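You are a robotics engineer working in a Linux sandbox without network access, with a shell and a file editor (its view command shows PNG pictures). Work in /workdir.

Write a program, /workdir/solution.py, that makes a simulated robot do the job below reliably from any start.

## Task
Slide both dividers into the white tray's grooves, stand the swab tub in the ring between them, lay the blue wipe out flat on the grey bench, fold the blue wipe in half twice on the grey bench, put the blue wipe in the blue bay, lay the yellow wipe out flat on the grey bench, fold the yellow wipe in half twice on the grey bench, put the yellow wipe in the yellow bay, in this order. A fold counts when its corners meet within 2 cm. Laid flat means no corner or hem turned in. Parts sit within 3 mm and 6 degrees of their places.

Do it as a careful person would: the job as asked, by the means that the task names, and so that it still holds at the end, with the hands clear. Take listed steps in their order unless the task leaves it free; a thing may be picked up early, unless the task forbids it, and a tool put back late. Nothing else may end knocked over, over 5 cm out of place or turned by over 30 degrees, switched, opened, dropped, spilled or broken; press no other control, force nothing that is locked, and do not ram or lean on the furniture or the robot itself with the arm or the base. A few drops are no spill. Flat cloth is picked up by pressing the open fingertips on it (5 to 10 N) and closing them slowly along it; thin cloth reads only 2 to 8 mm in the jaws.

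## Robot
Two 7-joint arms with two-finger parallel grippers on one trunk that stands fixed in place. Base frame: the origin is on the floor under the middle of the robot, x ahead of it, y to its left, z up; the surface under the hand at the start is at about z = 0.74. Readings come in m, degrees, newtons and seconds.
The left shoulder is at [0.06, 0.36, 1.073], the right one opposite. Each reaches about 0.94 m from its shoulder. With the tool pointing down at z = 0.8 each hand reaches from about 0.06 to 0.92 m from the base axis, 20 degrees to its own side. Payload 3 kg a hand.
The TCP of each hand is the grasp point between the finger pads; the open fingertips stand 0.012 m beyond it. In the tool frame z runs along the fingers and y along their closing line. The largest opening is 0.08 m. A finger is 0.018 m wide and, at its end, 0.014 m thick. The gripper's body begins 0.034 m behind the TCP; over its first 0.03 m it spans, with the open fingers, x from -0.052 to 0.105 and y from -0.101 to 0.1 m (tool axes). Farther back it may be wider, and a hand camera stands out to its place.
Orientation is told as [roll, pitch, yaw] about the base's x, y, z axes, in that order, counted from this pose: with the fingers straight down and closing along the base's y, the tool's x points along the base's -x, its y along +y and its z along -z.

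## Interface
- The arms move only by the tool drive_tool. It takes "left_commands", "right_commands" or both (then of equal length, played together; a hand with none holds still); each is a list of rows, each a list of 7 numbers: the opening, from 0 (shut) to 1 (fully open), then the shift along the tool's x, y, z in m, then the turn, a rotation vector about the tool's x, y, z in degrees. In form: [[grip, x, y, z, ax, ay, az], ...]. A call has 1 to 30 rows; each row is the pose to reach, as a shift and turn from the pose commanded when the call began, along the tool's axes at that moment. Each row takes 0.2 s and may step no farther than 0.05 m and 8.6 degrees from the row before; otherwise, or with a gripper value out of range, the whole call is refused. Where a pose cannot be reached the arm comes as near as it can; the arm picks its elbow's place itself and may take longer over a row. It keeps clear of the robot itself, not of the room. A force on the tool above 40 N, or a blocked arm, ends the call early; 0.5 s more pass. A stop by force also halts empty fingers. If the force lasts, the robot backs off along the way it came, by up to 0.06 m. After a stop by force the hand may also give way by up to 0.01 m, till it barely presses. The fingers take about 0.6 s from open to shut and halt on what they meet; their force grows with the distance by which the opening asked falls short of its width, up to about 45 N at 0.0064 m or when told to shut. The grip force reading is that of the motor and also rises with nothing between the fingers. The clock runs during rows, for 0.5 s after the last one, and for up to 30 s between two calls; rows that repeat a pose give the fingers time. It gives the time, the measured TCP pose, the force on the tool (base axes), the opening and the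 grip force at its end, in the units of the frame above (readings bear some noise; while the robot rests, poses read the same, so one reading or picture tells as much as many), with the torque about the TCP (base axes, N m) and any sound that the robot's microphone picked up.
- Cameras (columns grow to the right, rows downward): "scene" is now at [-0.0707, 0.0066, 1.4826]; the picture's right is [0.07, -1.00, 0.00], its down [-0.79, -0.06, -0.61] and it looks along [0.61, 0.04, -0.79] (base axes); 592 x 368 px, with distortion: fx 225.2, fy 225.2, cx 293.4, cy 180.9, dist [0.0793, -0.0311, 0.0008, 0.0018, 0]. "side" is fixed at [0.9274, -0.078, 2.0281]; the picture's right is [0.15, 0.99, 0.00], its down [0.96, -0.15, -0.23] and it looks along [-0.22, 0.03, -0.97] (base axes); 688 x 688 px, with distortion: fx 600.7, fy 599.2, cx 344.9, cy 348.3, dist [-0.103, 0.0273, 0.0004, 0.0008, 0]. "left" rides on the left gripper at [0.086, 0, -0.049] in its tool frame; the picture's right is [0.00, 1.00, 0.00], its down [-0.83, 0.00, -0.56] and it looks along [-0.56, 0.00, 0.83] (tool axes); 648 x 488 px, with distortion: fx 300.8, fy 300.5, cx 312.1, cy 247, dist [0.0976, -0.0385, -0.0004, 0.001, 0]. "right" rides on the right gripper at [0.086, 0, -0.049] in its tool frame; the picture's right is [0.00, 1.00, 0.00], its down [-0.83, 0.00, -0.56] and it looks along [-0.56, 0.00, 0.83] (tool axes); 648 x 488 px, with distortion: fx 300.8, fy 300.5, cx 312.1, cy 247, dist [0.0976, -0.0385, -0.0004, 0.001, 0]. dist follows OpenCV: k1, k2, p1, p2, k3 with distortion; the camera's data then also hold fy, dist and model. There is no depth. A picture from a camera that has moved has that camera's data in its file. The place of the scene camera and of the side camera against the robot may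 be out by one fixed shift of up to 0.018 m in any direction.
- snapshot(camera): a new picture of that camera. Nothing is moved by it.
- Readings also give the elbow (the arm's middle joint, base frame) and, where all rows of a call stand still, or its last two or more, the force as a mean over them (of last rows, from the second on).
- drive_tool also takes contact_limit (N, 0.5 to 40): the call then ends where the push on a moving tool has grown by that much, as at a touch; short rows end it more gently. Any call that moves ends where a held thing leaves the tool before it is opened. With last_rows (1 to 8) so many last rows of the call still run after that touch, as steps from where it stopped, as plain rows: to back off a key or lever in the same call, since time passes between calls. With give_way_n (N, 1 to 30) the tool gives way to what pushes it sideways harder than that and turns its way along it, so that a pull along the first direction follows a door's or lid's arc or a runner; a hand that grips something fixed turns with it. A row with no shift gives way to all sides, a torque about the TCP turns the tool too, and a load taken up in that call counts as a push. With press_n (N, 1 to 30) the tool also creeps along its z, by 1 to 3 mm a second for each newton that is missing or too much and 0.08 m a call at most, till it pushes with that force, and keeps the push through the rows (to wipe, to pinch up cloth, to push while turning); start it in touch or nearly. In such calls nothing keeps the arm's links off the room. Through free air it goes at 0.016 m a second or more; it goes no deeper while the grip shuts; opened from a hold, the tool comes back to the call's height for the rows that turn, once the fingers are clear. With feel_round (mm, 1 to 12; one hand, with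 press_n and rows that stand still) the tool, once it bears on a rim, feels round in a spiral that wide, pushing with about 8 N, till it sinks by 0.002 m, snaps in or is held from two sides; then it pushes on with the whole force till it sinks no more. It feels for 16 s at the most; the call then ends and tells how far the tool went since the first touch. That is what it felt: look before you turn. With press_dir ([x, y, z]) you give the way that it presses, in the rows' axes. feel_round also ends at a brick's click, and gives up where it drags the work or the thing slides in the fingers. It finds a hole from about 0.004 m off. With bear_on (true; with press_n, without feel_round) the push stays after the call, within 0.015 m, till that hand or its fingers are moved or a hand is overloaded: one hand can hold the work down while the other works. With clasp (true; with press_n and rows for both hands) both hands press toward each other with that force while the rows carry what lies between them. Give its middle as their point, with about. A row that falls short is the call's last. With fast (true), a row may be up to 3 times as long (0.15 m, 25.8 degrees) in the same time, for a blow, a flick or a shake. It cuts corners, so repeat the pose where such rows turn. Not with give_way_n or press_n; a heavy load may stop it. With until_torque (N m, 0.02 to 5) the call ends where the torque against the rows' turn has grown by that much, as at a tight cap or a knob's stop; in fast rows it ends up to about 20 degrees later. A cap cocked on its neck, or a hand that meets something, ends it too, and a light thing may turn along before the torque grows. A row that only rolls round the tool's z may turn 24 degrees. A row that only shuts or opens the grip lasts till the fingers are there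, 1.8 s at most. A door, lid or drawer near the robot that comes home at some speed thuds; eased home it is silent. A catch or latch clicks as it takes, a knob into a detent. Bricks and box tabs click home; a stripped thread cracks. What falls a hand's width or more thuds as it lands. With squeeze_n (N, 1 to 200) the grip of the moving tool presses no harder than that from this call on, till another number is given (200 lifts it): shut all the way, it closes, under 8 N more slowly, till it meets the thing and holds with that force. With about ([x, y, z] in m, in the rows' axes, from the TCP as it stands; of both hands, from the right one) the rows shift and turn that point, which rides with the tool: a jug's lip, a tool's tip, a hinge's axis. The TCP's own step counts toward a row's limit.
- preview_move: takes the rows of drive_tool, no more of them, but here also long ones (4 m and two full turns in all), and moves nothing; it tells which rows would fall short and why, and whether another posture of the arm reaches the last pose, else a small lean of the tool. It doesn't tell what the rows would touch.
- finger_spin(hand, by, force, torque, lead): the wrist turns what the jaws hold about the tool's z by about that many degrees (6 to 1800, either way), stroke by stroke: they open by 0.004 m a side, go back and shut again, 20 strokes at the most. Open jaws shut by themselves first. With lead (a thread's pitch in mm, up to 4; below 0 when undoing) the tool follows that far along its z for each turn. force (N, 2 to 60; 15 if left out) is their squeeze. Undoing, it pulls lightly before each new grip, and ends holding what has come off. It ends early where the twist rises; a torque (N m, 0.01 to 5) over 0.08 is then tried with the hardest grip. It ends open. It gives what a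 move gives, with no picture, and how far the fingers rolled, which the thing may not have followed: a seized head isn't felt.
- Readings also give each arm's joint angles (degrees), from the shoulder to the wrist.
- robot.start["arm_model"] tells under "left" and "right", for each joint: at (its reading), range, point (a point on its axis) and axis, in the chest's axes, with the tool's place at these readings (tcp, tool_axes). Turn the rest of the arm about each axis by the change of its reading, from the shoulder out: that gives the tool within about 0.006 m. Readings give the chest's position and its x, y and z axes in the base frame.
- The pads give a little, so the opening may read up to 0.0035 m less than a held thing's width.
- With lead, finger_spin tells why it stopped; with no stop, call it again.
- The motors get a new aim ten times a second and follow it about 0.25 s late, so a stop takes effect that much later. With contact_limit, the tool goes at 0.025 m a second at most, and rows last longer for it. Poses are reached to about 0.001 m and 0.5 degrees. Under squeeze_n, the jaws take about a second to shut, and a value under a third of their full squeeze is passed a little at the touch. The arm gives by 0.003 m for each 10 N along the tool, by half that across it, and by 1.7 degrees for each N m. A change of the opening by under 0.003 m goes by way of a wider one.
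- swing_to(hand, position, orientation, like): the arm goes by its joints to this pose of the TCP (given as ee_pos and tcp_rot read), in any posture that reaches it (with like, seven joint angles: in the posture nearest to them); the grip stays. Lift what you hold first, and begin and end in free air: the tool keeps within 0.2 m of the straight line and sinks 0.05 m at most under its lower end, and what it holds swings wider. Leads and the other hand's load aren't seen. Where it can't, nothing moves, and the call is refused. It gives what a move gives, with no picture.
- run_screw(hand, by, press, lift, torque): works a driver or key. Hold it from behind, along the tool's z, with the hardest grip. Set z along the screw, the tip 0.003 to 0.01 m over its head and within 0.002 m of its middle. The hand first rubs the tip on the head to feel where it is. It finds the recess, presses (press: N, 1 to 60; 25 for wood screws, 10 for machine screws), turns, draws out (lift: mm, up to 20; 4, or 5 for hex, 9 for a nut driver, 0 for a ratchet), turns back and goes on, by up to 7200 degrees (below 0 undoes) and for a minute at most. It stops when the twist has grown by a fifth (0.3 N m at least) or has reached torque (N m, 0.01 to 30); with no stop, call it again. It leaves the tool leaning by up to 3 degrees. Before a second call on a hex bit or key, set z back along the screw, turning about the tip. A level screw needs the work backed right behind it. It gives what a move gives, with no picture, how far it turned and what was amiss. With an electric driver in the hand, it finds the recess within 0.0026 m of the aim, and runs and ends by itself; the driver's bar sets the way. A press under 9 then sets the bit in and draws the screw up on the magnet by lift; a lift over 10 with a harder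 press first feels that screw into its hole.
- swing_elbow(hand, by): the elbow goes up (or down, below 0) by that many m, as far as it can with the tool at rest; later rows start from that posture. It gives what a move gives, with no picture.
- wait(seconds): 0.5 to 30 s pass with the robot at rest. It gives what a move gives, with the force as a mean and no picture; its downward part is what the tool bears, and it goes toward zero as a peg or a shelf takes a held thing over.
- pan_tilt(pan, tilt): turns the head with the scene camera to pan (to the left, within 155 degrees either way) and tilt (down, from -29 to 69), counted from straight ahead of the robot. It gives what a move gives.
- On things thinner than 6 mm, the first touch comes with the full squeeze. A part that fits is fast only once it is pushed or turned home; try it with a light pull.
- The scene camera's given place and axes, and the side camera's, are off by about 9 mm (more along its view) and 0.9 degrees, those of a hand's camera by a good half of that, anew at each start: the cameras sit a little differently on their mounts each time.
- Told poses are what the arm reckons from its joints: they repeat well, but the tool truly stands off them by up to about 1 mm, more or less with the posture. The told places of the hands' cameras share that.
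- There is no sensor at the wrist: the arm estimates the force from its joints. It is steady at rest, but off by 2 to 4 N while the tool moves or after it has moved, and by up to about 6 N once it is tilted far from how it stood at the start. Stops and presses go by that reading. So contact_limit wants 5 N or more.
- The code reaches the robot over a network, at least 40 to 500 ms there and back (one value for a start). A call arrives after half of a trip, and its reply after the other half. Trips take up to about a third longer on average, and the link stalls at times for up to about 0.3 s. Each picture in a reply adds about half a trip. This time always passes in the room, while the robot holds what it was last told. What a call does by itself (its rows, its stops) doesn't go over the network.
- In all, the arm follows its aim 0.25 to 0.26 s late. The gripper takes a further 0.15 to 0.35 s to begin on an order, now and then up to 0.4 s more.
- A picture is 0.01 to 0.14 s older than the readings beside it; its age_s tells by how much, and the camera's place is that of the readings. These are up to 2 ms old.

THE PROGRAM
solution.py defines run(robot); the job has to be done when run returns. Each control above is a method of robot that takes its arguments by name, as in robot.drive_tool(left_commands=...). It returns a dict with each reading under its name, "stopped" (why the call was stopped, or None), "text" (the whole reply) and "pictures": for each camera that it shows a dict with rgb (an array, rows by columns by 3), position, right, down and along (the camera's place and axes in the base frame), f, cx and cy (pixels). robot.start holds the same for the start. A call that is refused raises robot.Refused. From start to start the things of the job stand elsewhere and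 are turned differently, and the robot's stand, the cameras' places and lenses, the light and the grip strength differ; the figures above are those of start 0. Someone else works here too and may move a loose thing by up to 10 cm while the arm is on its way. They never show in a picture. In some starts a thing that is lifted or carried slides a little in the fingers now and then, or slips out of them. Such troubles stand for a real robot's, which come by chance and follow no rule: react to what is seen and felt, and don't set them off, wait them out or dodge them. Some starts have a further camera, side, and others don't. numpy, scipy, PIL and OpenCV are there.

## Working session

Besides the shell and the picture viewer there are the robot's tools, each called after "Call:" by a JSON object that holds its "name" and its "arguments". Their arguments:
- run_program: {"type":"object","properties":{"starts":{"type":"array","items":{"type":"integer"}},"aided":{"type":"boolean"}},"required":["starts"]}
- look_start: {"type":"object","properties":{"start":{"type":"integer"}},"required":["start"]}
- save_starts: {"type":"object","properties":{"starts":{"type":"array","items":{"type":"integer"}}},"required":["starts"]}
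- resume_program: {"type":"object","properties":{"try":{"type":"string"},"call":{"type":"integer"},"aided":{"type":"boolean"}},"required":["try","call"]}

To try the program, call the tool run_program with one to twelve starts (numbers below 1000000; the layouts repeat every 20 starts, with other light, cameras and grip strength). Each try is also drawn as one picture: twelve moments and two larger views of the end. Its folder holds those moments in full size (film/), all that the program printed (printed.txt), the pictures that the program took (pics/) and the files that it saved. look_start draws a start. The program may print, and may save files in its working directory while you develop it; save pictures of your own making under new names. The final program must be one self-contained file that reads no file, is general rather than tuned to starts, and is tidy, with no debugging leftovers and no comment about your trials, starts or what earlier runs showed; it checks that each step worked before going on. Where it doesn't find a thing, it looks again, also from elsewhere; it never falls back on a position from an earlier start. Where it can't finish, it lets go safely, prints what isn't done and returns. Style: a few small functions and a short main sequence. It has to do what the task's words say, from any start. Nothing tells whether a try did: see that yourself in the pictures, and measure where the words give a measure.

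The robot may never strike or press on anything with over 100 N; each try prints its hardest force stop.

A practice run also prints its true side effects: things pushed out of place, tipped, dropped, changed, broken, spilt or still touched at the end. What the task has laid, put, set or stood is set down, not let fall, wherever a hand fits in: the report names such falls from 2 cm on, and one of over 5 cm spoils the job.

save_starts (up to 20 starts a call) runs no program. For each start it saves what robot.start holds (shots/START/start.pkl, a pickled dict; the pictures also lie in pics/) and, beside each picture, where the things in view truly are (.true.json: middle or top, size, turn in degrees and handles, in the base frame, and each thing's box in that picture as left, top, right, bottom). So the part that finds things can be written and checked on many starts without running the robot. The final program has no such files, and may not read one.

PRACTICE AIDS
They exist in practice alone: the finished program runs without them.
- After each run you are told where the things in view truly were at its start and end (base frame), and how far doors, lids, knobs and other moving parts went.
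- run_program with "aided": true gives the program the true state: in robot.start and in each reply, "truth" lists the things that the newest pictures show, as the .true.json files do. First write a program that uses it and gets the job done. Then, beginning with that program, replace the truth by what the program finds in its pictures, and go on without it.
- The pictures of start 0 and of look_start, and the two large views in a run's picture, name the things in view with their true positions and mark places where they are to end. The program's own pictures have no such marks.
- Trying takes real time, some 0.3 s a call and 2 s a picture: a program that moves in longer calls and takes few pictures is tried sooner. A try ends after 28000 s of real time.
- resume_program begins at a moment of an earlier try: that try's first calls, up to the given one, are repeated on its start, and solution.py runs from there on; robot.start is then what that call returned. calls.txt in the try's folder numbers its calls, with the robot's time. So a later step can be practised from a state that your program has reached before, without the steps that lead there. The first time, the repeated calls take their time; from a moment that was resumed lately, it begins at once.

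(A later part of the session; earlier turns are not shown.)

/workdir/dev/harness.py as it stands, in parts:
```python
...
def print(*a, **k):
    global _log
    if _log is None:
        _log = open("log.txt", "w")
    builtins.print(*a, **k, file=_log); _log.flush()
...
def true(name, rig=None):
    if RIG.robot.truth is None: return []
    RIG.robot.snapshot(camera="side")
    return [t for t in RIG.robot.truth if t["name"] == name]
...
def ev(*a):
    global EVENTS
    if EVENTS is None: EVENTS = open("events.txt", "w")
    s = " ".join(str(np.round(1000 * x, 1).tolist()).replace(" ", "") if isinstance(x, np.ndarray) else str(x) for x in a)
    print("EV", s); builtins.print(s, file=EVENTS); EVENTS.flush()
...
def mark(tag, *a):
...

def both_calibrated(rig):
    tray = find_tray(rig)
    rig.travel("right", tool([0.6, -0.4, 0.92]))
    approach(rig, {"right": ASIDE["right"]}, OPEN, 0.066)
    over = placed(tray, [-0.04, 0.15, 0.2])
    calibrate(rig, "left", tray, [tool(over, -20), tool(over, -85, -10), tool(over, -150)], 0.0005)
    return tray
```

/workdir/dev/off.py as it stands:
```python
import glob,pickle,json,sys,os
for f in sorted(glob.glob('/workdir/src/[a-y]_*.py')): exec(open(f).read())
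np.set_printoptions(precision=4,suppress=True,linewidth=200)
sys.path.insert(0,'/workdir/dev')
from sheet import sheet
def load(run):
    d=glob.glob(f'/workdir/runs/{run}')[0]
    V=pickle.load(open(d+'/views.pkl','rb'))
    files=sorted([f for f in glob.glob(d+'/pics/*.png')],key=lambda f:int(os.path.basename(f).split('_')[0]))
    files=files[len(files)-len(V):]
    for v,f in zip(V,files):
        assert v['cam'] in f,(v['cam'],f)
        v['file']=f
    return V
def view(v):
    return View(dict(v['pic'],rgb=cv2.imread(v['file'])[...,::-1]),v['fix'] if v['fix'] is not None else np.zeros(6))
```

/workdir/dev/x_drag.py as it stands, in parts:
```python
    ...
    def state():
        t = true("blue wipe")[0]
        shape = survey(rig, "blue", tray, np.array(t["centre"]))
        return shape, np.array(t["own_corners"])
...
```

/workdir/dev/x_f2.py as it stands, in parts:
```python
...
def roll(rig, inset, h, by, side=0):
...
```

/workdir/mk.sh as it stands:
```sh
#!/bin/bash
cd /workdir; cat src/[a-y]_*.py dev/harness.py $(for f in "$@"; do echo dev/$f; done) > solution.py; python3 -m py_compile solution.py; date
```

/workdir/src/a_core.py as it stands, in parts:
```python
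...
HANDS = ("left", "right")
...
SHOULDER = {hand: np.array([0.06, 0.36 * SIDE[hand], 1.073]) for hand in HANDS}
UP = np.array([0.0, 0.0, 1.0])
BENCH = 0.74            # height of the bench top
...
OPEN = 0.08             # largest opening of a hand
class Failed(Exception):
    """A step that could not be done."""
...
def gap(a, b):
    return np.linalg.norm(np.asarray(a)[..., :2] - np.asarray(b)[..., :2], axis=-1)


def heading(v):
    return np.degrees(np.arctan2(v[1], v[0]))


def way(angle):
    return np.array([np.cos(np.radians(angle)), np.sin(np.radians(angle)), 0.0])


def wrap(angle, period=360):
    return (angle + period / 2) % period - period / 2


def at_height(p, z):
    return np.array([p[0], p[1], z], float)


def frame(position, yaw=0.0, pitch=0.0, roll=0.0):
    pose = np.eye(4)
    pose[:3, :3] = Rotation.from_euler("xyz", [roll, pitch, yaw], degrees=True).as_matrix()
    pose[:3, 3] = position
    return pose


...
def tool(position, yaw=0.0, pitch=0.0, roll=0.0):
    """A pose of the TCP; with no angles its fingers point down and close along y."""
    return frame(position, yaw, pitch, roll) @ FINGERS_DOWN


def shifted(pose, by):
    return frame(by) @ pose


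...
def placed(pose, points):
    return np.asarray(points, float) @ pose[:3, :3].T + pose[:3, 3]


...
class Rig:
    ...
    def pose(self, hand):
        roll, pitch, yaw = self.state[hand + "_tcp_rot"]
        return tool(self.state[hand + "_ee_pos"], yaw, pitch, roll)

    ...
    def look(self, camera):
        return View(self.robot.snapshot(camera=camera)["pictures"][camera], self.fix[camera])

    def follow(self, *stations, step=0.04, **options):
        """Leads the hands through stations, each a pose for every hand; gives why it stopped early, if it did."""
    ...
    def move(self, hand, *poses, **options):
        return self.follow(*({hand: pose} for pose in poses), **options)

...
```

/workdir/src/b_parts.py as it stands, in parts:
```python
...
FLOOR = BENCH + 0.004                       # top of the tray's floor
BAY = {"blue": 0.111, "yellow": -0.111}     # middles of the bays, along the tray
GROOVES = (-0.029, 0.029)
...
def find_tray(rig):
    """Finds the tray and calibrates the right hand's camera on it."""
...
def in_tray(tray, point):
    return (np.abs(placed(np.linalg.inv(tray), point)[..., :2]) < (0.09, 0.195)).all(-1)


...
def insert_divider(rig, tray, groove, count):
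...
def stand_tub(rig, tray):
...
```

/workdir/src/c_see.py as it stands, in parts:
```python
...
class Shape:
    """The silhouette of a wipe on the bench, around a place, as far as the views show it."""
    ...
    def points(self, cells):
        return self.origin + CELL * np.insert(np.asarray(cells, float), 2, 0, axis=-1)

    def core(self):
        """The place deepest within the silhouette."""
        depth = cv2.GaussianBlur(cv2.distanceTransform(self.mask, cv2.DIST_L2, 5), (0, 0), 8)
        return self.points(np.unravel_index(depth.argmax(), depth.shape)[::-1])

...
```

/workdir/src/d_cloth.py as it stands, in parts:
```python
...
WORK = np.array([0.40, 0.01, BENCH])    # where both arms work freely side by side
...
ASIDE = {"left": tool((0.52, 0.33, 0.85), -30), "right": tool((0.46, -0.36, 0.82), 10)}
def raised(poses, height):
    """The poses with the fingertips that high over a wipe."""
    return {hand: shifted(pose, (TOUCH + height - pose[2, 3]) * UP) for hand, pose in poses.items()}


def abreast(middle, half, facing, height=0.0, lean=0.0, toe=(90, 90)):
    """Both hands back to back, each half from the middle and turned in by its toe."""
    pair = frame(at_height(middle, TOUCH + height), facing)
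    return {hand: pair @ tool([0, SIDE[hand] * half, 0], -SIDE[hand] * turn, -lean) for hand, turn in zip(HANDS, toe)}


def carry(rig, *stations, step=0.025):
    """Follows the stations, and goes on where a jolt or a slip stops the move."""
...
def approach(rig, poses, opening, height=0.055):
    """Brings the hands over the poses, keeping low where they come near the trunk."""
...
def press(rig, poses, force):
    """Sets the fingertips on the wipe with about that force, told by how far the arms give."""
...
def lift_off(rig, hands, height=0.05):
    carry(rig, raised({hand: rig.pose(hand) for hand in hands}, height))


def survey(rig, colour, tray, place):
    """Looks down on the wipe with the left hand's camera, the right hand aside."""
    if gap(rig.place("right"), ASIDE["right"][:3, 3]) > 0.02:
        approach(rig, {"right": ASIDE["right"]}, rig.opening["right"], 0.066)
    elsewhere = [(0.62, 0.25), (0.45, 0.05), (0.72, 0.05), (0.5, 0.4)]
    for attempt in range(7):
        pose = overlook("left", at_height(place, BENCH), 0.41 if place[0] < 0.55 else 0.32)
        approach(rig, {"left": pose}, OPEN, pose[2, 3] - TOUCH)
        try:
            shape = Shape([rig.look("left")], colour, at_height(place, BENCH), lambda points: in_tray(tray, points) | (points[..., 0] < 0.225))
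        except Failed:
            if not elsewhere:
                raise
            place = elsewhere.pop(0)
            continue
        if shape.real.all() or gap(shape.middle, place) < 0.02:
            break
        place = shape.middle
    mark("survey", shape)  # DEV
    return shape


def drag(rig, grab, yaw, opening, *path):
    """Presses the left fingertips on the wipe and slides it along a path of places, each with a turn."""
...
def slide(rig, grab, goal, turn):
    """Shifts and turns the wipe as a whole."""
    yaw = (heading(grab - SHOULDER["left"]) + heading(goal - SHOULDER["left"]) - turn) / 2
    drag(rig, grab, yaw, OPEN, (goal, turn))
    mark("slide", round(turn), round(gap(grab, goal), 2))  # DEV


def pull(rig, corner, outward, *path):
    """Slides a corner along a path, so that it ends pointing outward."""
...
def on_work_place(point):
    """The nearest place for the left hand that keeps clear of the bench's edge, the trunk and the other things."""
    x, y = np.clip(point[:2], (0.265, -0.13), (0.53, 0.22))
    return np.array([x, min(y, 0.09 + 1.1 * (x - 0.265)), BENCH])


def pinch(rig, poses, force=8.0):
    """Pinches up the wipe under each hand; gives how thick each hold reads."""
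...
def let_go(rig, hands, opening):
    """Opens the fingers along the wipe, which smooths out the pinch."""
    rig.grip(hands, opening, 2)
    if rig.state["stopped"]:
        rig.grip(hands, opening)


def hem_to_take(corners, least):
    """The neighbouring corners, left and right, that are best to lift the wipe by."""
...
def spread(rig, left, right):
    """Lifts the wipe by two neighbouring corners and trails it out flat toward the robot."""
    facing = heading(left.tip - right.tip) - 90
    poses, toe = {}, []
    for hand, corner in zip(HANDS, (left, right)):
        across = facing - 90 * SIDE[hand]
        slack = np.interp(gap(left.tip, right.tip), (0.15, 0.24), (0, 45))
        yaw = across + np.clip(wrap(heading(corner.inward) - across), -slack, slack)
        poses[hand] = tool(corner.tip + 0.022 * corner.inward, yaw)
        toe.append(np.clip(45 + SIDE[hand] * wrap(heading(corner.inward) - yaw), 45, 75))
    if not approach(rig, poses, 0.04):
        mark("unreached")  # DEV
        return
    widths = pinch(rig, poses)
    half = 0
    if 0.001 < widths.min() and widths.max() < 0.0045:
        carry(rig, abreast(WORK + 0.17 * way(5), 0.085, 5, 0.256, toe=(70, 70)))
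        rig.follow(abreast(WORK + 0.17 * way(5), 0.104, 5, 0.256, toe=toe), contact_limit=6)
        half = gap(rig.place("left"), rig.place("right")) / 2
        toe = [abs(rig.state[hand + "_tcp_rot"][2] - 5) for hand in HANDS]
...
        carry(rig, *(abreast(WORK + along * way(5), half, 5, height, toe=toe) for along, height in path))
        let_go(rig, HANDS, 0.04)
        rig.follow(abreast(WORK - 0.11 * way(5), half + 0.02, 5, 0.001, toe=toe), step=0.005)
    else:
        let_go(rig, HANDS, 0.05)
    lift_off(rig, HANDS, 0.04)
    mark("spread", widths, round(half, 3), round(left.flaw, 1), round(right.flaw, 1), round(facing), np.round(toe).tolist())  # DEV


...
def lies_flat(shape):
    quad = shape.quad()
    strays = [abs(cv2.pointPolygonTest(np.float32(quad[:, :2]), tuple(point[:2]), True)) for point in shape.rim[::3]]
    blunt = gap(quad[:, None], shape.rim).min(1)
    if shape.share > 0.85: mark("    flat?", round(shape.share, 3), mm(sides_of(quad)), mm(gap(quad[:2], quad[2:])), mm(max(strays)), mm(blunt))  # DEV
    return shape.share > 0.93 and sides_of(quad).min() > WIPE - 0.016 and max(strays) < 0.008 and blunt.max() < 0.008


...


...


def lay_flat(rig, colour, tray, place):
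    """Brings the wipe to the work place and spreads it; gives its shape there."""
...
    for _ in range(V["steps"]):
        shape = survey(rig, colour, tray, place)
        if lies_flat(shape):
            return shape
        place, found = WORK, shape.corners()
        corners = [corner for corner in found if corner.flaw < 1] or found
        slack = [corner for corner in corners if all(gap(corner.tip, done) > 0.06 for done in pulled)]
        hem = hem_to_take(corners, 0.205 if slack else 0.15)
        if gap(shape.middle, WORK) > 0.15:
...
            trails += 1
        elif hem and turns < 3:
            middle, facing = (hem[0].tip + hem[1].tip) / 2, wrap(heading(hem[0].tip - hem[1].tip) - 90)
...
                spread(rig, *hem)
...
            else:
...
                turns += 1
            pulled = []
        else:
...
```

```bash
cd /workdir && python3 - <<'E'
s=open('src/d_cloth.py').read()
s=s.replace(''', toe=(90, 90), tip=0.0):''',''', toe=(90, 90)):''').replace("facing, -tip)","facing)")
s=s.replace("lambda points: in_tray(tray, points))\n        except","lambda points: in_tray(tray, points) | (points[..., 0] < 0.225))\n        except")
s=s.replace("path = ((0.09, 0.17), (0.03, 0.115), (-0.025, 0.06), (-0.06, 0.02), (-0.09, 0.003), (-0.107, 0.003), (-0.107, -0.0015))","path = ((0.09, 0.17), (0.03, 0.115), (-0.02, 0.06), (-0.055, 0.02), (-0.08, 0.003), (-0.095, 0.003), (-0.095, -0.0015))").replace("WORK - 0.127 * way(5)","WORK - 0.11 * way(5)")
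s=s.replace("WIPE - 0.012 and","WIPE - 0.016 and")
a=s.index('def lay_flat(')
s=s[:a]+'''def trail(rig, shape):
    """Slides the wipe away and back with its turned-under part behind, so that the bench rolls it out."""
    lack, away = heading(shape.lack()), WORK + [0.02, 0.27, 0]
    for grab, goal, turn in ((shape.middle, away, wrap(-95 - lack)), (away, WORK, 180)):
        yaw = heading(grab + goal - 2 * SHOULDER["left"]) - turn / 2
        drag(rig, grab, yaw, OPEN, (grab, turn), (goal, turn))
    mark("trail", round(lack))  # DEV


def fetch(rig, shape, corner):
    """Slides the wipe to the work place by a corner, first toward the robot and so clear of the other wipe."""
    turned = placed(frame((0, 0, 0), -135 - heading(-corner.inward)), shape.rim - corner.tip)
    pull(rig, corner, -135, np.array([0.46, max(corner.tip[1], 0.03), BENCH]), WORK + [-0.09 - turned[:, 0].min(), -0.08, 0])


def lay_flat(rig, colour, tray, place):
    """Brings the wipe to the work place and spreads it; gives its shape there."""
    pulled, turns, trails = [], 0, 0
    for _ in range(V["steps"]):
        shape = survey(rig, colour, tray, place)
        if lies_flat(shape):
            return shape
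        place, found = WORK, shape.corners()
        corners = [corner for corner in found if corner.flaw < 1] or found
        slack = [corner for corner in corners if all(gap(corner.tip, done) > 0.06 for done in pulled)]
        hem = hem_to_take(corners, 0.205 if slack else 0.15)
        if gap(shape.middle, WORK) > 0.15:
            fetch(rig, shape, min(corners, key=lambda corner: corner.flaw + 10 * corner.tip[1] + 4 * corner.tip[0]))
        elif shape.share > 0.78 and trails < 2:
            trail(rig, shape)
            trails += 1
        elif hem and turns < 3:
            middle, facing = (hem[0].tip + hem[1].tip) / 2, wrap(heading(hem[0].tip - hem[1].tip) - 90)
            if -50 < facing < 25 and all(gap(corner.tip, on_work_place(corner.tip)) < 0.045 for corner in hem):
                spread(rig, *hem)
                turns = trails = 0
            else:
                slide(rig, shape.core(), placed(frame(WORK - [0.09, 0, 0], -facing), shape.core() - middle), -facing - 10)
                turns += 1
            pulled = []
        else:
            corner = min(slack or found, key=lambda corner: corner.flaw + 10 * gap(corner.tip, shape.middle))
            outward = heading(corner.tip - shape.middle)
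            pulled.append(on_work_place(corner.tip + 0.035 * way(outward)))
            pull(rig, corner, outward, pulled[-1])
            turns = 0
    raise Failed(f"the {colour} wipe could not be laid flat")


def square_up(rig, colour, tray, shape):
    """Turns the wipe so that its shorter diagonal runs from near right to far left, and stretches that."""
    quad = shape.quad()
    turn = wrap(49 - heading(min(quad[:2] - quad[2:], key=np.linalg.norm)), 180)
    if abs(turn) > 10 or gap(shape.middle, WORK) > 0.035:
        slide(rig, shape.middle, WORK, turn)
        shape = survey(rig, colour, tray, WORK)
    if V["iron"]:
        near, _, _, far = sorted(shape.quad(), key=lambda tip: tip @ way(49))
        poses = [abreast((near + far) / 2, gap(near, far) / 2 - inset, heading(far - near) - 90, -0.002, toe=(0, 90)) for inset in (0.04, 0.02)]
        approach(rig, poses[0], 0.0)
        press(rig, poses[0], 6)
        rig.follow(poses[1], step=0.004)
        lift_off(rig, HANDS)
        mark("iron")  # DEV
        shape = survey(rig, colour, tray, WORK)
    return shape


def midline(quad, second):
    """The ends, left and right, of the line to fold along."""
    middles = (quad + np.roll(quad, -1, 0)) / 2
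    lines = [sorted(middles[k::2], key=lambda point: -point[1]) for k in (0, 1)]
    return min(lines, key=lambda line: gap(*line) if second else abs(line[0][0] - line[1][0]))


def fold(rig, colour, tray, shape, second):
    """Lifts the wipe by its midline so that the halves hang together, and lays them down."""
    opening, inset, lean, lead = (V["op"], 0.017, 9, V["lead2"]) if second else (0.04, 0.022, 0, 0.0)
    for _ in range(6):
        left, right = midline(shape.quad(), second)
        middle, facing = (left + right) / 2, heading(left - right) - 90
        if -8 < facing < 15 and gap(middle, WORK) < 0.04:
            half = max(gap(left, right) / 2 - inset, 0.046)
            poses = abreast(middle + lead * way(facing), half, facing, lean=lean)
            approach(rig, abreast(middle, half + 0.04, facing, lean=lean), opening)
            approach(rig, poses, opening)
            mark("mism", "pre")  # DEV
            widths = pinch(rig, poses, V["F"] if second else 8)
            if widths.min() > (0.003 if second else 0.0015):
                break
            mark("missed", widths)  # DEV
            let_go(rig, HANDS, opening)
            lift_off(rig, HANDS)
            carry(rig, abreast(middle, half + 0.05, facing, 0.06, lean))
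        else:
            slide(rig, middle, WORK, 4 - facing if abs(facing) < 60 else wrap(4 - facing - V["spin"], 180) + V["spin"])
        shape = survey(rig, colour, tray, WORK)
    else:
        raise Failed(f"the {colour} wipe could not be pinched up")
    carry(rig, raised(poses, 0.03), step=0.015)
    mark("mism", "up", widths)  # DEV
    rig.look("left"), rig.look("right")  # DEV
    carry(rig, raised(poses, 0.1), abreast(WORK + [0.11, 0, 0], half, 0, 0.135, lean))
    mark("mism", "hang")  # DEV
    path = ((0.11, 0.115), (0.09, 0.095), (0.05, 0.068), (0.01, 0.04), (-0.05, 0.006))
    carry(rig, *(abreast(WORK + [x, 0, 0], half, 0, height, lean) for x, height in path), step=0.02)
    let_go(rig, HANDS, 0.035)
    lift_off(rig, HANDS)
    carry(rig, abreast(WORK, half + 0.05, 0, 0.06, lean))
    mark("gaps", "fold")  # DEV
    return survey(rig, colour, tray, WORK)


def even_up(rig, shape):
    """Pushes on the open edge of the folded wipe, so that the layers that stick out go back."""
    right, left = sorted(sorted(shape.quad(), key=lambda tip: tip[0])[2:], key=lambda tip: tip[1])
    facing = heading(left - right) - 90
    poses = {"left": tool((left + right) / 2 + 0.022 * way(facing), facing)}
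    approach(rig, poses, OPEN)
    press(rig, poses, 2)
    for by in (-0.04 * way(facing), 0.015 * way(facing) + 0.003 * UP):
        rig.move("left", shifted(rig.pose("left"), by), step=0.006)
    lift_off(rig, poses)
    mark("bay", 0, "evened")  # DEV


def put_in_bay(rig, colour, tray, shape):
    """Pinches the folded wipe at its middle and sets it down in its bay."""
    quad = shape.quad()
    yaw = wrap(heading(quad[0] + quad[1] - quad[2] - quad[3]), 90)
    poses = {"right": tool(quad.mean(0), yaw)}
    approach(rig, {"left": ASIDE["left"]}, OPEN, 0.1)
    approach(rig, poses, V["taco"])
    widths = pinch(rig, poses, 10)
    z = rig.place("right")[2] + FLOOR - BENCH
    goal = {"right": tool(at_height(placed(tray, [0, BAY[colour], 0]), z), heading(tray[:3, 0]) - 90 * np.sign(BAY[colour]))}
    carry(rig, raised(poses, 0.12), raised({"right": shifted(goal["right"], [0, 0.11 - BAY[colour], 0])}, 0.16))
    rig.state = rig.robot.swing_elbow(hand="right", by=0.1)
    carry(rig, raised(goal, 0.16))
    mark("bay", rig.state["right_tcp_rot"][2] - yaw, "held")  # DEV
    carry(rig, goal, step=0.015)
    let_go(rig, poses, V["taco"])
    lift_off(rig, poses, 0.12)
    mark("bay", rig.state["right_tcp_rot"][2] - yaw, widths)  # DEV
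'''
open('src/d_cloth.py','w').write(s)
E
cat > dev/x_cyc.py <<'E'

def experiment(rig):
    rng = np.random.default_rng(int(np.asarray(rig.robot.start["pictures"]["scene"]["rgb"]).sum()) + 1)
    tray = both_calibrated(rig)
    for colour in BAY:
        if rig.state["clock"] > 420: break
        V.update(colour=colour, steps=9, op=rng.choice([0.045, 0.06]), F=10, lead2=rng.choice([0, 0.0075, 0.0075]), spin=rng.choice([-90, 90]), taco=rng.choice([0.06, 0.08]), iron=rng.choice([0, 1, 1]))
        ev("CYCLE", colour, {a: float(V[a]) for a in ("op", "lead2", "spin", "taco", "iron")})
        shape = lay_flat(rig, colour, tray, np.array(true(colour + " wipe")[0]["centre"]))
        shape = square_up(rig, colour, tray, shape)
        shape = fold(rig, colour, tray, shape, False)
        shape = fold(rig, colour, tray, shape, True)
        even_up(rig, shape)
        put_in_bay(rig, colour, tray, survey(rig, colour, tray, WORK))
        rig.look("right")
E
sed -i 's/note(traceback.format_exc()\[-600:\])/print(traceback.format_exc()); note(traceback.format_exc()[-150:])/' dev/harness.py
./mk.sh x_cyc.py
cat > dev/t4.py <<'E'
__name__='x'
exec(open('/workdir/dev/corn.py').read())
import time
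tray=frame([0.64,-0.298,0.744])
for r,c,idx in (('019_start2','yellow',(39,40)),('019_start3','yellow',(45,46,48)),('019_start16','yellow',(42,43,46)),('019_start7','blue',(12,14,16)),('019_start4','blue',(10,11))):
    V=load(r)
    for i in idx:
        sh=Shape([view(V[i])],c,WORK,lambda p:in_tray(tray,p)); t=time.time(); l=sh.lack(); print(r,i,round(heading(l)),round(1000*np.linalg.norm(l)),round(time.time()-t,2))
E
python3 dev/t4.py
```

```text
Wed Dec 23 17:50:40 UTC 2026
019_start2 39 -105 58 0.02
019_start2 40 -58 49 0.02
019_start3 45 -100 57 0.03
019_start3 46 -67 51 0.03
019_start3 48 -68 48 0.03
019_start16 42 -101 62 0.03
019_start16 43 -57 48 0.03
019_start16 46 -57 47 0.03
019_start7 12 17 32 0.03
019_start7 14 26 27 0.03
019_start7 16 17 34 0.03
019_start4 10 160 35 0.02
019_start4 11 -150 12 0.03
```

```bash
cd /workdir && python3 - <<'E'
s=open('dev/harness.py').read()
s=s.replace('''def both_calibrated(rig):
    tray = find_tray(rig)
''','''def both_calibrated(rig, parts=False):
    tray = find_tray(rig)
    if parts:
        insert_divider(rig, tray, GROOVES[0], 2)
        insert_divider(rig, tray, GROOVES[1], 1)
        stand_tub(rig, tray)
''').replace('''    over = placed(tray, [-0.04, 0.15, 0.2])
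    calibrate''','''    over = placed(tray, [-0.04, 0.15, 0.2])
    calibrate''')
open('dev/harness.py','w').write(s)
E
sed -i 's/both_calibrated(rig)/both_calibrated(rig, True)/; s/> 420/> 520/' dev/x_cyc.py; ./mk.sh x_cyc.py
```

```text
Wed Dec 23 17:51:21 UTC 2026
```

Call:
{"name": "run_program", "arguments": {"starts": [20,21,22,23,25,26,27,28,30,31,33,36], "aided": true}}

```text
start 20: the program ran to its end; ended at 306 s after 164 calls; force stops 0; side effects: none; picture: runs/024_start20/film.png
truly, at the start (base frame, m): red divider middle [0.792, -0.351, 0.774], turned -83.0 degrees; red divider middle [0.836, -0.346, 0.774], turned -83.0 degrees; swab tub middle [0.794, -0.056, 0.785], turned -125.0 degrees; blue wipe middle [0.674, 0.419, 0.758], its own corners [[0.61, 0.477, 0.741], [0.614, 0.39, 0.741], [0.664, 0.314, 0.741], [0.759, 0.481, 0.745]], 32% lying open; grey bench top [0.62, 0.052, 0.74], turned -90.0 degrees; blue bay top [0.64, -0.187, 0.744], turned 180.0 degrees; yellow wipe middle [0.702, 0.123, 0.755], its own corners [[0.743, 0.063, 0.741], [0.78, 0.173, 0.764], [0.65, 0.233, 0.741], [0.632, 0.016, 0.745]], 43% lying open; yellow bay top [0.64, -0.409, 0.744], turned 180.0 degrees; white tray middle [0.64, -0.298, 0.762], turned 180.0 degrees; black slotted rest middle [0.814, -0.349, 0.75], turned -83.0 degrees
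truly, at the end (base frame, m): red divider middle [0.64, -0.327, 0.772], turned 180.0 degrees; red divider middle [0.639, -0.269, 0.772], turned -180.0 degrees; swab tub middle [0.639, -0.299, 0.789], turned 174.0 degrees; blue wipe middle [0.387, -0.045, 0.743], its own corners [[0.269, 0.08, 0.75], [0.291, -0.14, 0.744], [0.492, -0.177, 0.745], [0.51, 0.069, 0.746]], 86% lying open; grey bench top [0.62, 0.052, 0.74], turned -90.0 degrees; blue bay top [0.64, -0.187, 0.744], turned 180.0 degrees; yellow wipe middle [0.702, 0.123, 0.755], its own corners [[0.743, 0.063, 0.741], [0.78, 0.173, 0.764], [0.65, 0.233, 0.741], [0.632, 0.016, 0.745]], 43% lying open; yellow bay top [0.64, -0.409, 0.744], turned 180.0 degrees; white tray middle [0.64, -0.298, 0.762], turned 180.0 degrees
tion.py", line 834, in lay_flat
    raise Failed(f"the {colour} wipe could not be laid flat")
<run_path>.Failed: the blue wipe could not be laid flat

real 402 elbows [0.4131, -0.3691]

start 21: the program ran to its end; ended at 610 s after 347 calls; force stops 2, the hardest at 40 N; side effects: none; picture: runs/024_start21/film.png
truly, at the start (base frame, m): red divider middle [0.843, -0.231, 0.774], turned -113.0 degrees; red divider middle [0.883, -0.248, 0.774], turned -113.0 degrees; swab tub middle [0.779, -0.055, 0.785], turned -73.0 degrees; blue wipe middle [0.677, 0.401, 0.758], its own corners [[0.597, 0.415, 0.741], [0.633, 0.354, 0.741], [0.696, 0.306, 0.741], [0.733, 0.494, 0.746]], 33% lying open; grey bench top [0.62, 0.052, 0.74], turned -90.0 degrees; blue bay top [0.64, -0.187, 0.744], turned 180.0 degrees; yellow wipe middle [0.753, 0.086, 0.755], its own corners [[0.783, 0.037, 0.743], [0.818, 0.166, 0.741], [0.717, 0.175, 0.741], [0.715, -0.03, 0.746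]], 39% lying open; yellow bay top [0.64, -0.409, 0.744], turned 180.0 degrees; white tray middle [0.64, -0.298, 0.762], turned 180.0 degrees
truly, at the end (base frame, m): red divider middle [0.641, -0.326, 0.772], turned 180.0 degrees; red divider middle [0.883, -0.247, 0.774], turned -112.0 degrees; swab tub middle [0.72, -0.045, 0.761], turned -102.0 degrees; blue wipe middle [0.622, -0.183, 0.752], its own corners [[0.565, -0.25, 0.747], [0.592, -0.219, 0.745], [0.576, -0.234, 0.758], [0.576, -0.232, 0.756]], 25% lying open; grey bench top [0.62, 0.052, 0.74], turned -90.0 degrees; blue bay top [0.64, -0.187, 0.744], turned 180.0 degrees; yellow wipe middle [0.653, -0.418, 0.755], its own corners [[0.648, -0.372, 0.747], [0.616, -0.378, 0.745], [0.589, -0.378, 0.747], [0.583, -0.456, 0.745]], 24% lying open; yellow bay top [0.64, -0.409, 0.744], turned 180.0 degrees; white tray middle [0.64, -0.298, 0.762], turned 180.0 degrees; black slotted rest middle [0.863, -0.239, 0.75], turned -113.0 degrees
real 833 elbows [0.3819, -0.3869]

start 22: the program ran to its end; ended at 614 s after 331 calls; force stops 2, the hardest at 40 N; side effects: none; picture: runs/024_start22/film.png
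truly, at the start (base frame, m): red divider middle [0.787, -0.265, 0.774], turned -75.0 degrees; red divider middle [0.83, -0.254, 0.774], turned -75.0 degrees; swab tub middle [0.857, -0.039, 0.785], turned -138.0 degrees; blue wipe middle [0.616, 0.391, 0.757], its own corners [[0.575, 0.424, 0.741], [0.547, 0.365, 0.759], [0.615, 0.264, 0.741], [0.724, 0.431, 0.746]], 37% lying open; grey bench top [0.62, 0.052, 0.74], turned -90.0 degrees; blue bay top [0.64, -0.187, 0.744], turned 180.0 degrees; yellow wipe middle [0.771, 0.077, 0.754], its own corners [[0.806, 0.043, 0.742], [0.837, 0.151, 0.751], [0.709, 0.172, 0.741], [0.714, -0.045, 0.744]], 46% lying open; yellow bay top [0.64, -0.409, 0.744], turned 180.0 degrees; white tray middle [0.64, -0.298, 0.762], turned 180.0 degrees; black slotted rest middle [0.809, -0.259, 0.75], turned -75.0 degrees
truly, at the end (base frame, m): red divider middle [0.64, -0.326, 0.772], turned -180.0 degrees; red divider middle [0.64, -0.268, 0.772], turned -180.0 degrees; swab tub middle [0.639, -0.296, 0.789], turned 162.0 degrees; blue wipe middle [0.639, -0.188, 0.756], its own corners [[0.68, -0.249, 0.746], [0.655, -0.234, 0.745], [0.659, -0.242, 0.745], [0.652, -0.254, 0.75]], 20% lying open; grey bench top [0.62, 0.052, 0.74], turned -90.0 degrees; blue bay top [0.64, -0.186, 0.744], turned -180.0 degrees; yellow wipe middle [0.632, -0.41, 0.755], its own corners [[0.631, -0.35, 0.745], [0.644, -0.372, 0.745], [0.689, -0.346, 0.745], [0.672, -0.339, 0.745]], 25% lying open; yellow bay top [0.64, -0.408, 0.744], turned -180.0 degrees; white tray middle [0.64, -0.297, 0.762], turned -180.0 degrees; black slotted rest middle [0.809, -0.259, 0.75], turned -75.0 degrees
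real 846 elbows [0.386, -0.4261]

start 23: the program ran to its end; ended at 546 s after 329 calls; force stops 0; side effects: none; picture: runs/024_start23/film.png
truly, at the start (base frame, m): red divider middle [0.795, -0.312, 0.774], turned -96.0 degrees; red divider middle [0.838, -0.316, 0.774], turned -96.0 degrees; swab tub middle [0.788, -0.166, 0.785], turned 70.0 degrees; blue wipe middle [0.693, 0.393, 0.76], its own corners [[0.632, 0.452, 0.741], [0.615, 0.366, 0.741], [0.679, 0.309, 0.741], [0.775, 0.453, 0.745]], 32% lying open; grey bench top [0.62, 0.052, 0.74], turned -90.0 degrees; blue bay top [0.64, -0.187, 0.744], turned 180.0 degrees; yellow wipe middle [0.723, 0.1, 0.756], its own corners [[0.755, 0.063, 0.741], [0.803, 0.145, 0.779], [0.685, 0.211, 0.741], [0.63, 0.009, 0.743]], 42% lying open; yellow bay top [0.64, -0.409, 0.744], turned 180.0 degrees; white tray middle [0.64, -0.298, 0.762], turned 180.0 degrees; black slotted rest middle [0.816, -0.314, 0.75], turned -96.0 degrees
truly, at the end (base frame, m): red divider middle [0.638, -0.328, 0.772], turned 180.0 degrees; red divider middle [0.638, -0.27, 0.772], turned 180.0 degrees; swab tub middle [0.638, -0.298, 0.789], turned 10.0 degrees; blue wipe middle [0.64, -0.188, 0.752], its own corners [[0.595, -0.171, 0.745], [0.572, -0.231, 0.745], [0.605, -0.263, 0.745], [0.614, -0.261, 0.745]], 25% lying open; grey bench top [0.62, 0.052, 0.74], turned -90.0 degrees; blue bay top [0.639, -0.188, 0.744], turned 180.0 degrees; yellow wipe middle [0.63, -0.41, 0.753], its own corners [[0.677, -0.355, 0.747], [0.663, -0.344, 0.745], [0.635, -0.346, 0.745], [0.689, -0.365, 0.748]], 24% lying open; yellow bay top [0.638, -0.41, 0.744], turned 180.0 degrees; white tray middle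 [0.638, -0.299, 0.762], turned 180.0 degrees; black slotted rest middle [0.816, -0.314, 0.75], turned -95.0 degrees
real 790 elbows [0.4029, -0.4082]

start 25: the program ran to its end; ended at 208 s after 143 calls; force stops 0; side effects: none; picture: runs/024_start25/film.png
truly, at the start (base frame, m): red divider middle [0.778, -0.306, 0.774], turned -83.0 degrees; red divider middle [0.821, -0.3, 0.774], turned -83.0 degrees; swab tub middle [0.869, -0.039, 0.785], turned -48.0 degrees; blue wipe middle [0.634, 0.424, 0.758], its own corners [[0.59, 0.472, 0.741], [0.557, 0.397, 0.741], [0.609, 0.329, 0.741], [0.739, 0.453, 0.745]], 35% lying open; grey bench top [0.62, 0.052, 0.74], turned -90.0 degrees; blue bay top [0.64, -0.187, 0.744], turned 180.0 degrees; yellow wipe middle [0.716, 0.098, 0.755], its own corners [[0.749, 0.073, 0.745], [0.762, 0.186, 0.769], [0.677, 0.193, 0.741], [0.667, -0.021, 0.743]], 40% lying open; yellow bay top [0.64, -0.409, 0.744], turned 180.0 degrees; white tray middle [0.64, -0.298, 0.762], turned 180.0 degrees; black slotted rest middle [0.799, -0.303, 0.75], turned -83.0 degrees
truly, at the end (base frame, m): red divider middle [0.639, -0.325, 0.772], turned -180.0 degrees; red divider middle [0.64, -0.267, 0.772], turned -180.0 degrees; swab tub middle [0.639, -0.296, 0.789], turned -108.0 degrees; blue wipe middle [0.369, 0.085, 0.746], its own corners [[0.452, 0.119, 0.752], [0.424, 0.235, 0.742], [0.206, 0.117, 0.741], [0.353, -0.079, 0.745]], 78% lying open; grey bench top [0.62, 0.052, 0.74], turned -90.0 degrees; blue bay top [0.639, -0.185, 0.744], turned -180.0 degrees; yellow wipe middle [0.716, 0.098, 0.755], its own corners [[0.749, 0.073, 0.745], [0.762, 0.186, 0.769], [0.677, 0.193, 0.741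], [0.667, -0.021, 0.743]], 40% lying open; yellow bay top [0.64, -0.407, 0.744], turned -180.0 degrees; white tray middle [0.64, -0.296, 0.762], turned -180.0 degrees; black slotted rest middle [0.799, -0.303, 0.75], turned -82.0 degrees
tion.py", line 834, in lay_flat
    raise Failed(f"the {colour} wipe could not be laid flat")
<run_path>.Failed: the blue wipe could not be laid flat

real 254 elbows [0.39, -0.3642]

start 26: the program ran to its end; ended at 817 s after 376 calls; force stops 2, the hardest at 40 N; side effects: none; picture: runs/024_start26/film.png
truly, at the start (base frame, m): red divider middle [0.793, -0.316, 0.774], turned -111.0 degrees; red divider middle [0.834, -0.333, 0.774], turned -111.0 degrees; swab tub middle [0.868, -0.104, 0.785], turned -23.0 degrees; blue wipe middle [0.686, 0.41, 0.756], its own corners [[0.636, 0.464, 0.741], [0.609, 0.399, 0.741], [0.679, 0.289, 0.742], [0.781, 0.454, 0.745]], 35% lying open; grey bench top [0.62, 0.052, 0.74], turned -90.0 degrees; blue bay top [0.64, -0.187, 0.744], turned 180.0 degrees; yellow wipe middle [0.79, 0.093, 0.756], its own corners [[0.83, 0.067, 0.741], [0.836, 0.187, 0.741], [0.764, 0.175, 0.745], [0.741, -0.019, 0.745]], 37% lying open; yellow bay top [0.64, -0.409, 0.744], turned 180.0 degrees; white tray middle [0.64, -0.298, 0.762], turned 180.0 degrees; black slotted rest middle [0.813, -0.325, 0.75], turned -111.0 degrees
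truly, at the end (base frame, m): red divider middle [0.64, -0.327, 0.772], turned 180.0 degrees; red divider middle [0.641, -0.269, 0.772], turned 180.0 degrees; swab tub middle [0.64, -0.298, 0.789], turned -85.0 degrees; blue wipe middle [0.642, -0.19, 0.755], its own corners [[0.581, -0.228, 0.748], [0.582, -0.226, 0.765], [0.615, -0.265, 0.745], [0.633, -0.236, 0.745]], 25% lying open; grey bench top [0.62, 0.052, 0.74], turned -90.0 degrees; blue bay top [0.64, -0.187, 0.744], turned 180.0 degrees; yellow wipe middle [0.639, -0.41, 0.759], its own corners [[0.606, -0.353, 0.745], [0.646, -0.366, 0.745], [0.642, -0.329, 0.778], [0.598, -0.369, 0.747]], 21% lying open; yellow bay top [0.64, -0.409, 0.744], turned 180.0 degrees; white tray middle [0.64, -0.298, 0.762], turned 180.0 degrees; black slotted rest middle [0.813, -0.324, 0.75], turned -111.0 degrees
real 1039 elbows [0.433, -0.399]

start 27: the program ran to its end; ended at 689 s after 374 calls; force stops 0; side effects: none; picture: runs/024_start27/film.png
truly, at the start (base frame, m): red divider middle [0.805, -0.308, 0.774], turned -111.0 degrees; red divider middle [0.846, -0.324, 0.774], turned -111.0 degrees; swab tub middle [0.833, -0.005, 0.785], turned -55.0 degrees; blue wipe middle [0.664, 0.406, 0.757], its own corners [[0.613, 0.418, 0.741], [0.618, 0.336, 0.745], [0.721, 0.307, 0.744], [0.718, 0.497, 0.746]], 37% lying open; grey bench top [0.62, 0.052, 0.74], turned -90.0 degrees; blue bay top [0.64, -0.187, 0.744], turned 180.0 degrees; yellow wipe middle [0.735, 0.11, 0.755], its own corners [[0.754, 0.07, 0.741], [0.819, 0.146, 0.769], [0.664, 0.217, 0.741], [0.672, 0.008, 0.744]], 40% lying open; yellow bay top [0.64, -0.409, 0.744], turned 180.0 degrees; white tray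 middle [0.64, -0.298, 0.762], turned 180.0 degrees; black slotted rest middle [0.826, -0.316, 0.75], turned -111.0 degrees
truly, at the end (base frame, m): red divider middle [0.64, -0.325, 0.772], turned 180.0 degrees; red divider middle [0.64, -0.267, 0.772], turned 180.0 degrees; swab tub middle [0.64, -0.297, 0.789], turned -116.0 degrees; blue wipe middle [0.637, -0.185, 0.76], its own corners [[0.634, -0.229, 0.745], [0.61, -0.253, 0.745], [0.615, -0.25, 0.745], [0.625, -0.248, 0.745]], 18% lying open; grey bench top [0.62, 0.052, 0.74], turned -90.0 degrees; blue bay top [0.64, -0.186, 0.744], turned 180.0 degrees; yellow wipe middle [0.645, -0.413, 0.752], its own corners [[0.711, -0.351, 0.752], [0.704, -0.351, 0.746], [0.657, -0.344, 0.745], [0.699, -0.371, 0.745]], 27% lying open; yellow bay top [0.639, -0.408, 0.744], turned 180.0 degrees; white tray middle [0.639, -0.297, 0.762], turned 180.0 degrees; black slotted rest middle [0.826, -0.316, 0.75], turned -111.0 degrees
real 938 elbows [0.4171, -0.409]

start 28: the program ran to its end; ended at 565 s after 301 calls; force stops 0; side effects: none; picture: runs/024_start28/film.png
truly, at the start (base frame, m): red divider middle [0.791, -0.253, 0.774], turned -87.0 degrees; red divider middle [0.835, -0.251, 0.774], turned -87.0 degrees; swab tub middle [0.765, 0.014, 0.785], turned -134.0 degrees; blue wipe middle [0.636, 0.381, 0.758], its own corners [[0.57, 0.433, 0.741], [0.545, 0.347, 0.741], [0.638, 0.279, 0.741], [0.719, 0.454, 0.745]], 35% lying open; grey bench top [0.62, 0.052, 0.74], turned -90.0 degrees; blue bay top [0.64, -0.187, 0.744], turned 180.0 degrees; yellow wipe middle [0.729, 0.118, 0.755], its own corners [[0.767, 0.065, 0.741], [0.823, 0.164, 0.753], [0.689, 0.229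, 0.741], [0.659, 0.021, 0.742]], 41% lying open; yellow bay top [0.64, -0.409, 0.744], turned 180.0 degrees; white tray middle [0.64, -0.298, 0.762], turned 180.0 degrees; black slotted rest middle [0.813, -0.252, 0.75], turned -87.0 degrees
truly, at the end (base frame, m): red divider middle [0.639, -0.33, 0.792], turned 179.0 degrees; red divider middle [0.639, -0.271, 0.772], turned -180.0 degrees; swab tub middle [0.64, -0.299, 0.789], turned 166.0 degrees; blue wipe middle [0.63, -0.19, 0.753], its own corners [[0.632, -0.236, 0.745], [0.579, -0.243, 0.761], [0.58, -0.244, 0.751], [0.584, -0.261, 0.754]], 25% lying open; grey bench top [0.62, 0.052, 0.74], turned -90.0 degrees; blue bay top [0.64, -0.189, 0.744], turned 180.0 degrees; yellow wipe middle [0.413, 0.009, 0.743], its own corners [[0.305, -0.077, 0.741], [0.481, -0.143, 0.741], [0.567, 0.087, 0.741], [0.332, 0.153, 0.744]], 90% lying open; yellow bay top [0.64, -0.411, 0.744], turned 180.0 degrees; white tray middle [0.64, -0.3, 0.762], turned 180.0 degrees
on.py", line 834, in lay_flat
    raise Failed(f"the {colour} wipe could not be laid flat")
<run_path>.Failed: the yellow wipe could not be laid flat

real 683 elbows [0.3751, -0.3678]

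start 30: the program ran to its end; ended at 49 s after 28 calls; force stops 0; side effects: none; picture: runs/024_start30/film.png
truly, at the start (base frame, m): red divider middle [0.776, -0.251, 0.774], turned -88.0 degrees; red divider middle [0.82, -0.25, 0.774], turned -88.0 degrees; swab tub middle [0.774, -0.023, 0.785], turned 123.0 degrees; blue wipe middle [0.681, 0.397, 0.758], its own corners [[0.608, 0.453, 0.741], [0.593, 0.371, 0.741], [0.675, 0.287, 0.741], [0.768, 0.452, 0.746]], 33% lying open; grey bench top [0.62, 0.052, 0.74], turned -90.0 degrees; blue bay top [0.64, -0.187, 0.744], turned 180.0 degrees; yellow wipe middle [0.824, 0.113, 0.756], its own corners [[0.857, 0.059, 0.743], [0.905, 0.146, 0.777], [0.749, 0.212, 0.741], [0.776, 0.01, 0.745]], 39% lying open; yellow bay top [0.64, -0.409, 0.744], turned 180.0 degrees; white tray middle [0.64, -0.298, 0.762], turned 180.0 degrees; black slotted rest middle [0.798, -0.25, 0.75], turned -88.0 degrees
truly, at the end (base frame, m): red divider middle [0.64, -0.327, 0.772], turned -180.0 degrees; red divider middle [0.82, -0.25, 0.774], turned -88.0 degrees; swab tub middle [0.774, -0.023, 0.785], turned 123.0 degrees; blue wipe middle [0.681, 0.397, 0.758], its own corners [[0.608, 0.453, 0.741], [0.593, 0.371, 0.741], [0.675, 0.287, 0.741], [0.768, 0.452, 0.746]], 33% lying open; grey bench top [0.62, 0.052, 0.74], turned -90.0 degrees; blue bay top [0.64, -0.187, 0.744], turned -180.0 degrees; yellow wipe middle [0.824, 0.113, 0.756], its own corners [[0.857, 0.059, 0.743], [0.905, 0.146, 0.777], [0.749, 0.212, 0.741], [0.776, 0.01, 0.745]], 39% lying open; yellow bay top [0.64, -0.409, 0.744], turned -180.0 degrees; black slotted rest middle [0.798, -0.25, 0.75], turned -88.0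 degrees; white tray middle [0.64, -0.298, 0.762], turned -180.0 degrees
~~~~~~~~~~~~^^^^^^^^^^^^^^^^^^^^^^^^^^
  File "solution.py", line 456, in insert_divider
    raise Failed("no divider")
<run_path>.Failed: no divider

real 45 elbows [0.3471, -0.3551]

start 31: the program ran to its end; ended at 355 s after 168 calls; force stops 1, the hardest at 40 N; side effects: none; picture: runs/024_start31/film.png
truly, at the start (base frame, m): red divider middle [0.777, -0.239, 0.774], turned -99.0 degrees; red divider middle [0.82, -0.246, 0.774], turned -99.0 degrees; swab tub middle [0.68, -0.018, 0.785], turned -155.0 degrees; blue wipe middle [0.658, 0.434, 0.758], its own corners [[0.607, 0.449, 0.741], [0.624, 0.37, 0.752], [0.66, 0.337, 0.741], [0.749, 0.493, 0.748]], 31% lying open; grey bench top [0.62, 0.052, 0.74], turned -90.0 degrees; blue bay top [0.64, -0.187, 0.744], turned 180.0 degrees; yellow wipe middle [0.818, 0.146, 0.757], its own corners [[0.858, 0.11, 0.741], [0.862, 0.23, 0.762], [0.766, 0.225, 0.743], [0.803, 0.032, 0.747]], 34% lying open; yellow bay top [0.64, -0.409, 0.744], turned 180.0 degrees; white tray middle [0.64, -0.298, 0.762], turned 180.0 degrees; black slotted rest middle [0.799, -0.243, 0.75], turned -99.0 degrees
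truly, at the end (base frame, m): red divider middle [0.639, -0.327, 0.772], turned 180.0 degrees; red divider middle [0.639, -0.269, 0.772], turned -180.0 degrees; swab tub middle [0.64, -0.298, 0.789], turned 142.0 degrees; blue wipe middle [0.39, 0.004, 0.743], its own corners [[0.521, -0.102, 0.752], [0.458, 0.125, 0.744], [0.265, 0.122, 0.748], [0.278, -0.118, 0.745]], 88% lying open; grey bench top [0.62, 0.052, 0.74], turned -90.0 degrees; blue bay top [0.64, -0.187, 0.744], turned 180.0 degrees; yellow wipe middle [0.818, 0.146, 0.757], its own corners [[0.858, 0.11, 0.741], [0.862, 0.23, 0.762], [0.766, 0.225, 0.743], [0.803, 0.032, 0.747]], 34% lying open; yellow bay top [0.639, -0.409, 0.744], turned 180.0 degrees; white tray middle [0.639, -0.298, 0.762], turned 180.0 degrees
tion.py", line 834, in lay_flat
    raise Failed(f"the {colour} wipe could not be laid flat")
<run_path>.Failed: the blue wipe could not be laid flat

real 443 elbows [0.4141, -0.3608]

start 33: the program ran to its end; ended at 616 s after 351 calls; force stops 0; side effects: none; picture: runs/024_start33/film.png
truly, at the start (base frame, m): red divider middle [0.806, -0.373, 0.774], turned -117.0 degrees; red divider middle [0.845, -0.394, 0.774], turned -117.0 degrees; swab tub middle [0.716, -0.089, 0.785], turned -150.0 degrees; blue wipe middle [0.717, 0.312, 0.758], its own corners [[0.645, 0.371, 0.744], [0.645, 0.277, 0.741], [0.7, 0.226, 0.743], [0.807, 0.375, 0.746]], 34% lying open; grey bench top [0.62, 0.002, 0.74], turned -90.0 degrees; blue bay top [0.64, -0.237, 0.744], turned 180.0 degrees; yellow wipe middle [0.721, 0.026, 0.756], its own corners [[0.733, -0.03, 0.741], [0.812, 0.035, 0.773], [0.68, 0.143, 0.741], [0.634, -0.059, 0.742]], 40% lying open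; yellow bay top [0.64, -0.459, 0.744], turned 180.0 degrees; white tray middle [0.64, -0.348, 0.762], turned 180.0 degrees; black slotted rest middle [0.825, -0.383, 0.75], turned -117.0 degrees
truly, at the end (base frame, m): red divider middle [0.64, -0.376, 0.772], turned 180.0 degrees; red divider middle [0.639, -0.318, 0.772], turned 180.0 degrees; swab tub middle [0.64, -0.347, 0.789], turned 148.0 degrees; blue wipe middle [0.653, -0.234, 0.754], its own corners [[0.605, -0.292, 0.748], [0.596, -0.281, 0.746], [0.606, -0.244, 0.745], [0.589, -0.269, 0.757]], 24% lying open; grey bench top [0.62, 0.002, 0.74], turned -90.0 degrees; blue bay top [0.639, -0.237, 0.744], turned 180.0 degrees; yellow wipe middle [0.641, -0.458, 0.752], its own corners [[0.588, -0.407, 0.745], [0.612, -0.4, 0.745], [0.602, -0.387, 0.748], [0.572, -0.426, 0.751]], 25% lying open; yellow bay top [0.639, -0.459, 0.744], turned 180.0 degrees; white tray middle [0.639, -0.348, 0.762], turned 180.0 degrees; black slotted rest middle [0.825, -0.383, 0.75], turned -118.0 degrees
real 850 elbows [0.3641, -0.445]

start 36: the program ran to its end; ended at 652 s after 355 calls; force stops 1, the hardest at 40 N; side effects: none; picture: runs/024_start36/film.png
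truly, at the start (base frame, m): red divider middle [0.796, -0.301, 0.774], turned -90.0 degrees; red divider middle [0.84, -0.301, 0.774], turned -90.0 degrees; swab tub middle [0.855, -0.048, 0.785], turned -7.0 degrees; blue wipe middle [0.686, 0.396, 0.759], its own corners [[0.643, 0.464, 0.741], [0.614, 0.391, 0.741], [0.625, 0.317, 0.741], [0.797, 0.415, 0.744]], 33% lying open; grey bench top [0.62, 0.052, 0.74], turned -90.0 degrees; blue bay top [0.64, -0.187, 0.744], turned 180.0 degrees; yellow wipe middle [0.732, 0.106, 0.754], its own corners [[0.76, 0.086, 0.741], [0.786, 0.18, 0.743], [0.654, 0.189, 0.741], [0.687, -0.017, 0.743]], 40% lying open; yellow bay top [0.64, -0.409, 0.744], turned 180.0 degrees; white tray middle [0.64, -0.298, 0.762], turned 180.0 degrees; black slotted rest middle [0.818, -0.301, 0.75], turned -90.0 degrees
truly, at the end (base frame, m): red divider middle [0.64, -0.326, 0.772], turned -180.0 degrees; red divider middle [0.64, -0.268, 0.772], turned -180.0 degrees; swab tub middle [0.64, -0.298, 0.789], turned -71.0 degrees; blue wipe middle [0.617, -0.186, 0.755], its own corners [[0.555, -0.232, 0.747], [0.579, -0.242, 0.752], [0.584, -0.253, 0.748], [0.567, -0.253, 0.748]], 24% lying open; grey bench top [0.62, 0.052, 0.74], turned -90.0 degrees; blue bay top [0.64, -0.187, 0.744], turned -180.0 degrees; yellow wipe middle [0.624, -0.41, 0.757], its own corners [[0.593, -0.342, 0.752], [0.58, -0.357, 0.752], [0.563, -0.373, 0.745], [0.571, -0.354, 0.747]], 23% lying open; yellow bay top [0.641, -0.409, 0.744], turned -180.0 degrees; white tray middle [0.641, -0.298, 0.762], turned -180.0 degrees; black slotted rest middle [0.819, -0.301, 0.75], turned -90.0 degrees
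real 872 elbows [0.3909, -0.42]
```

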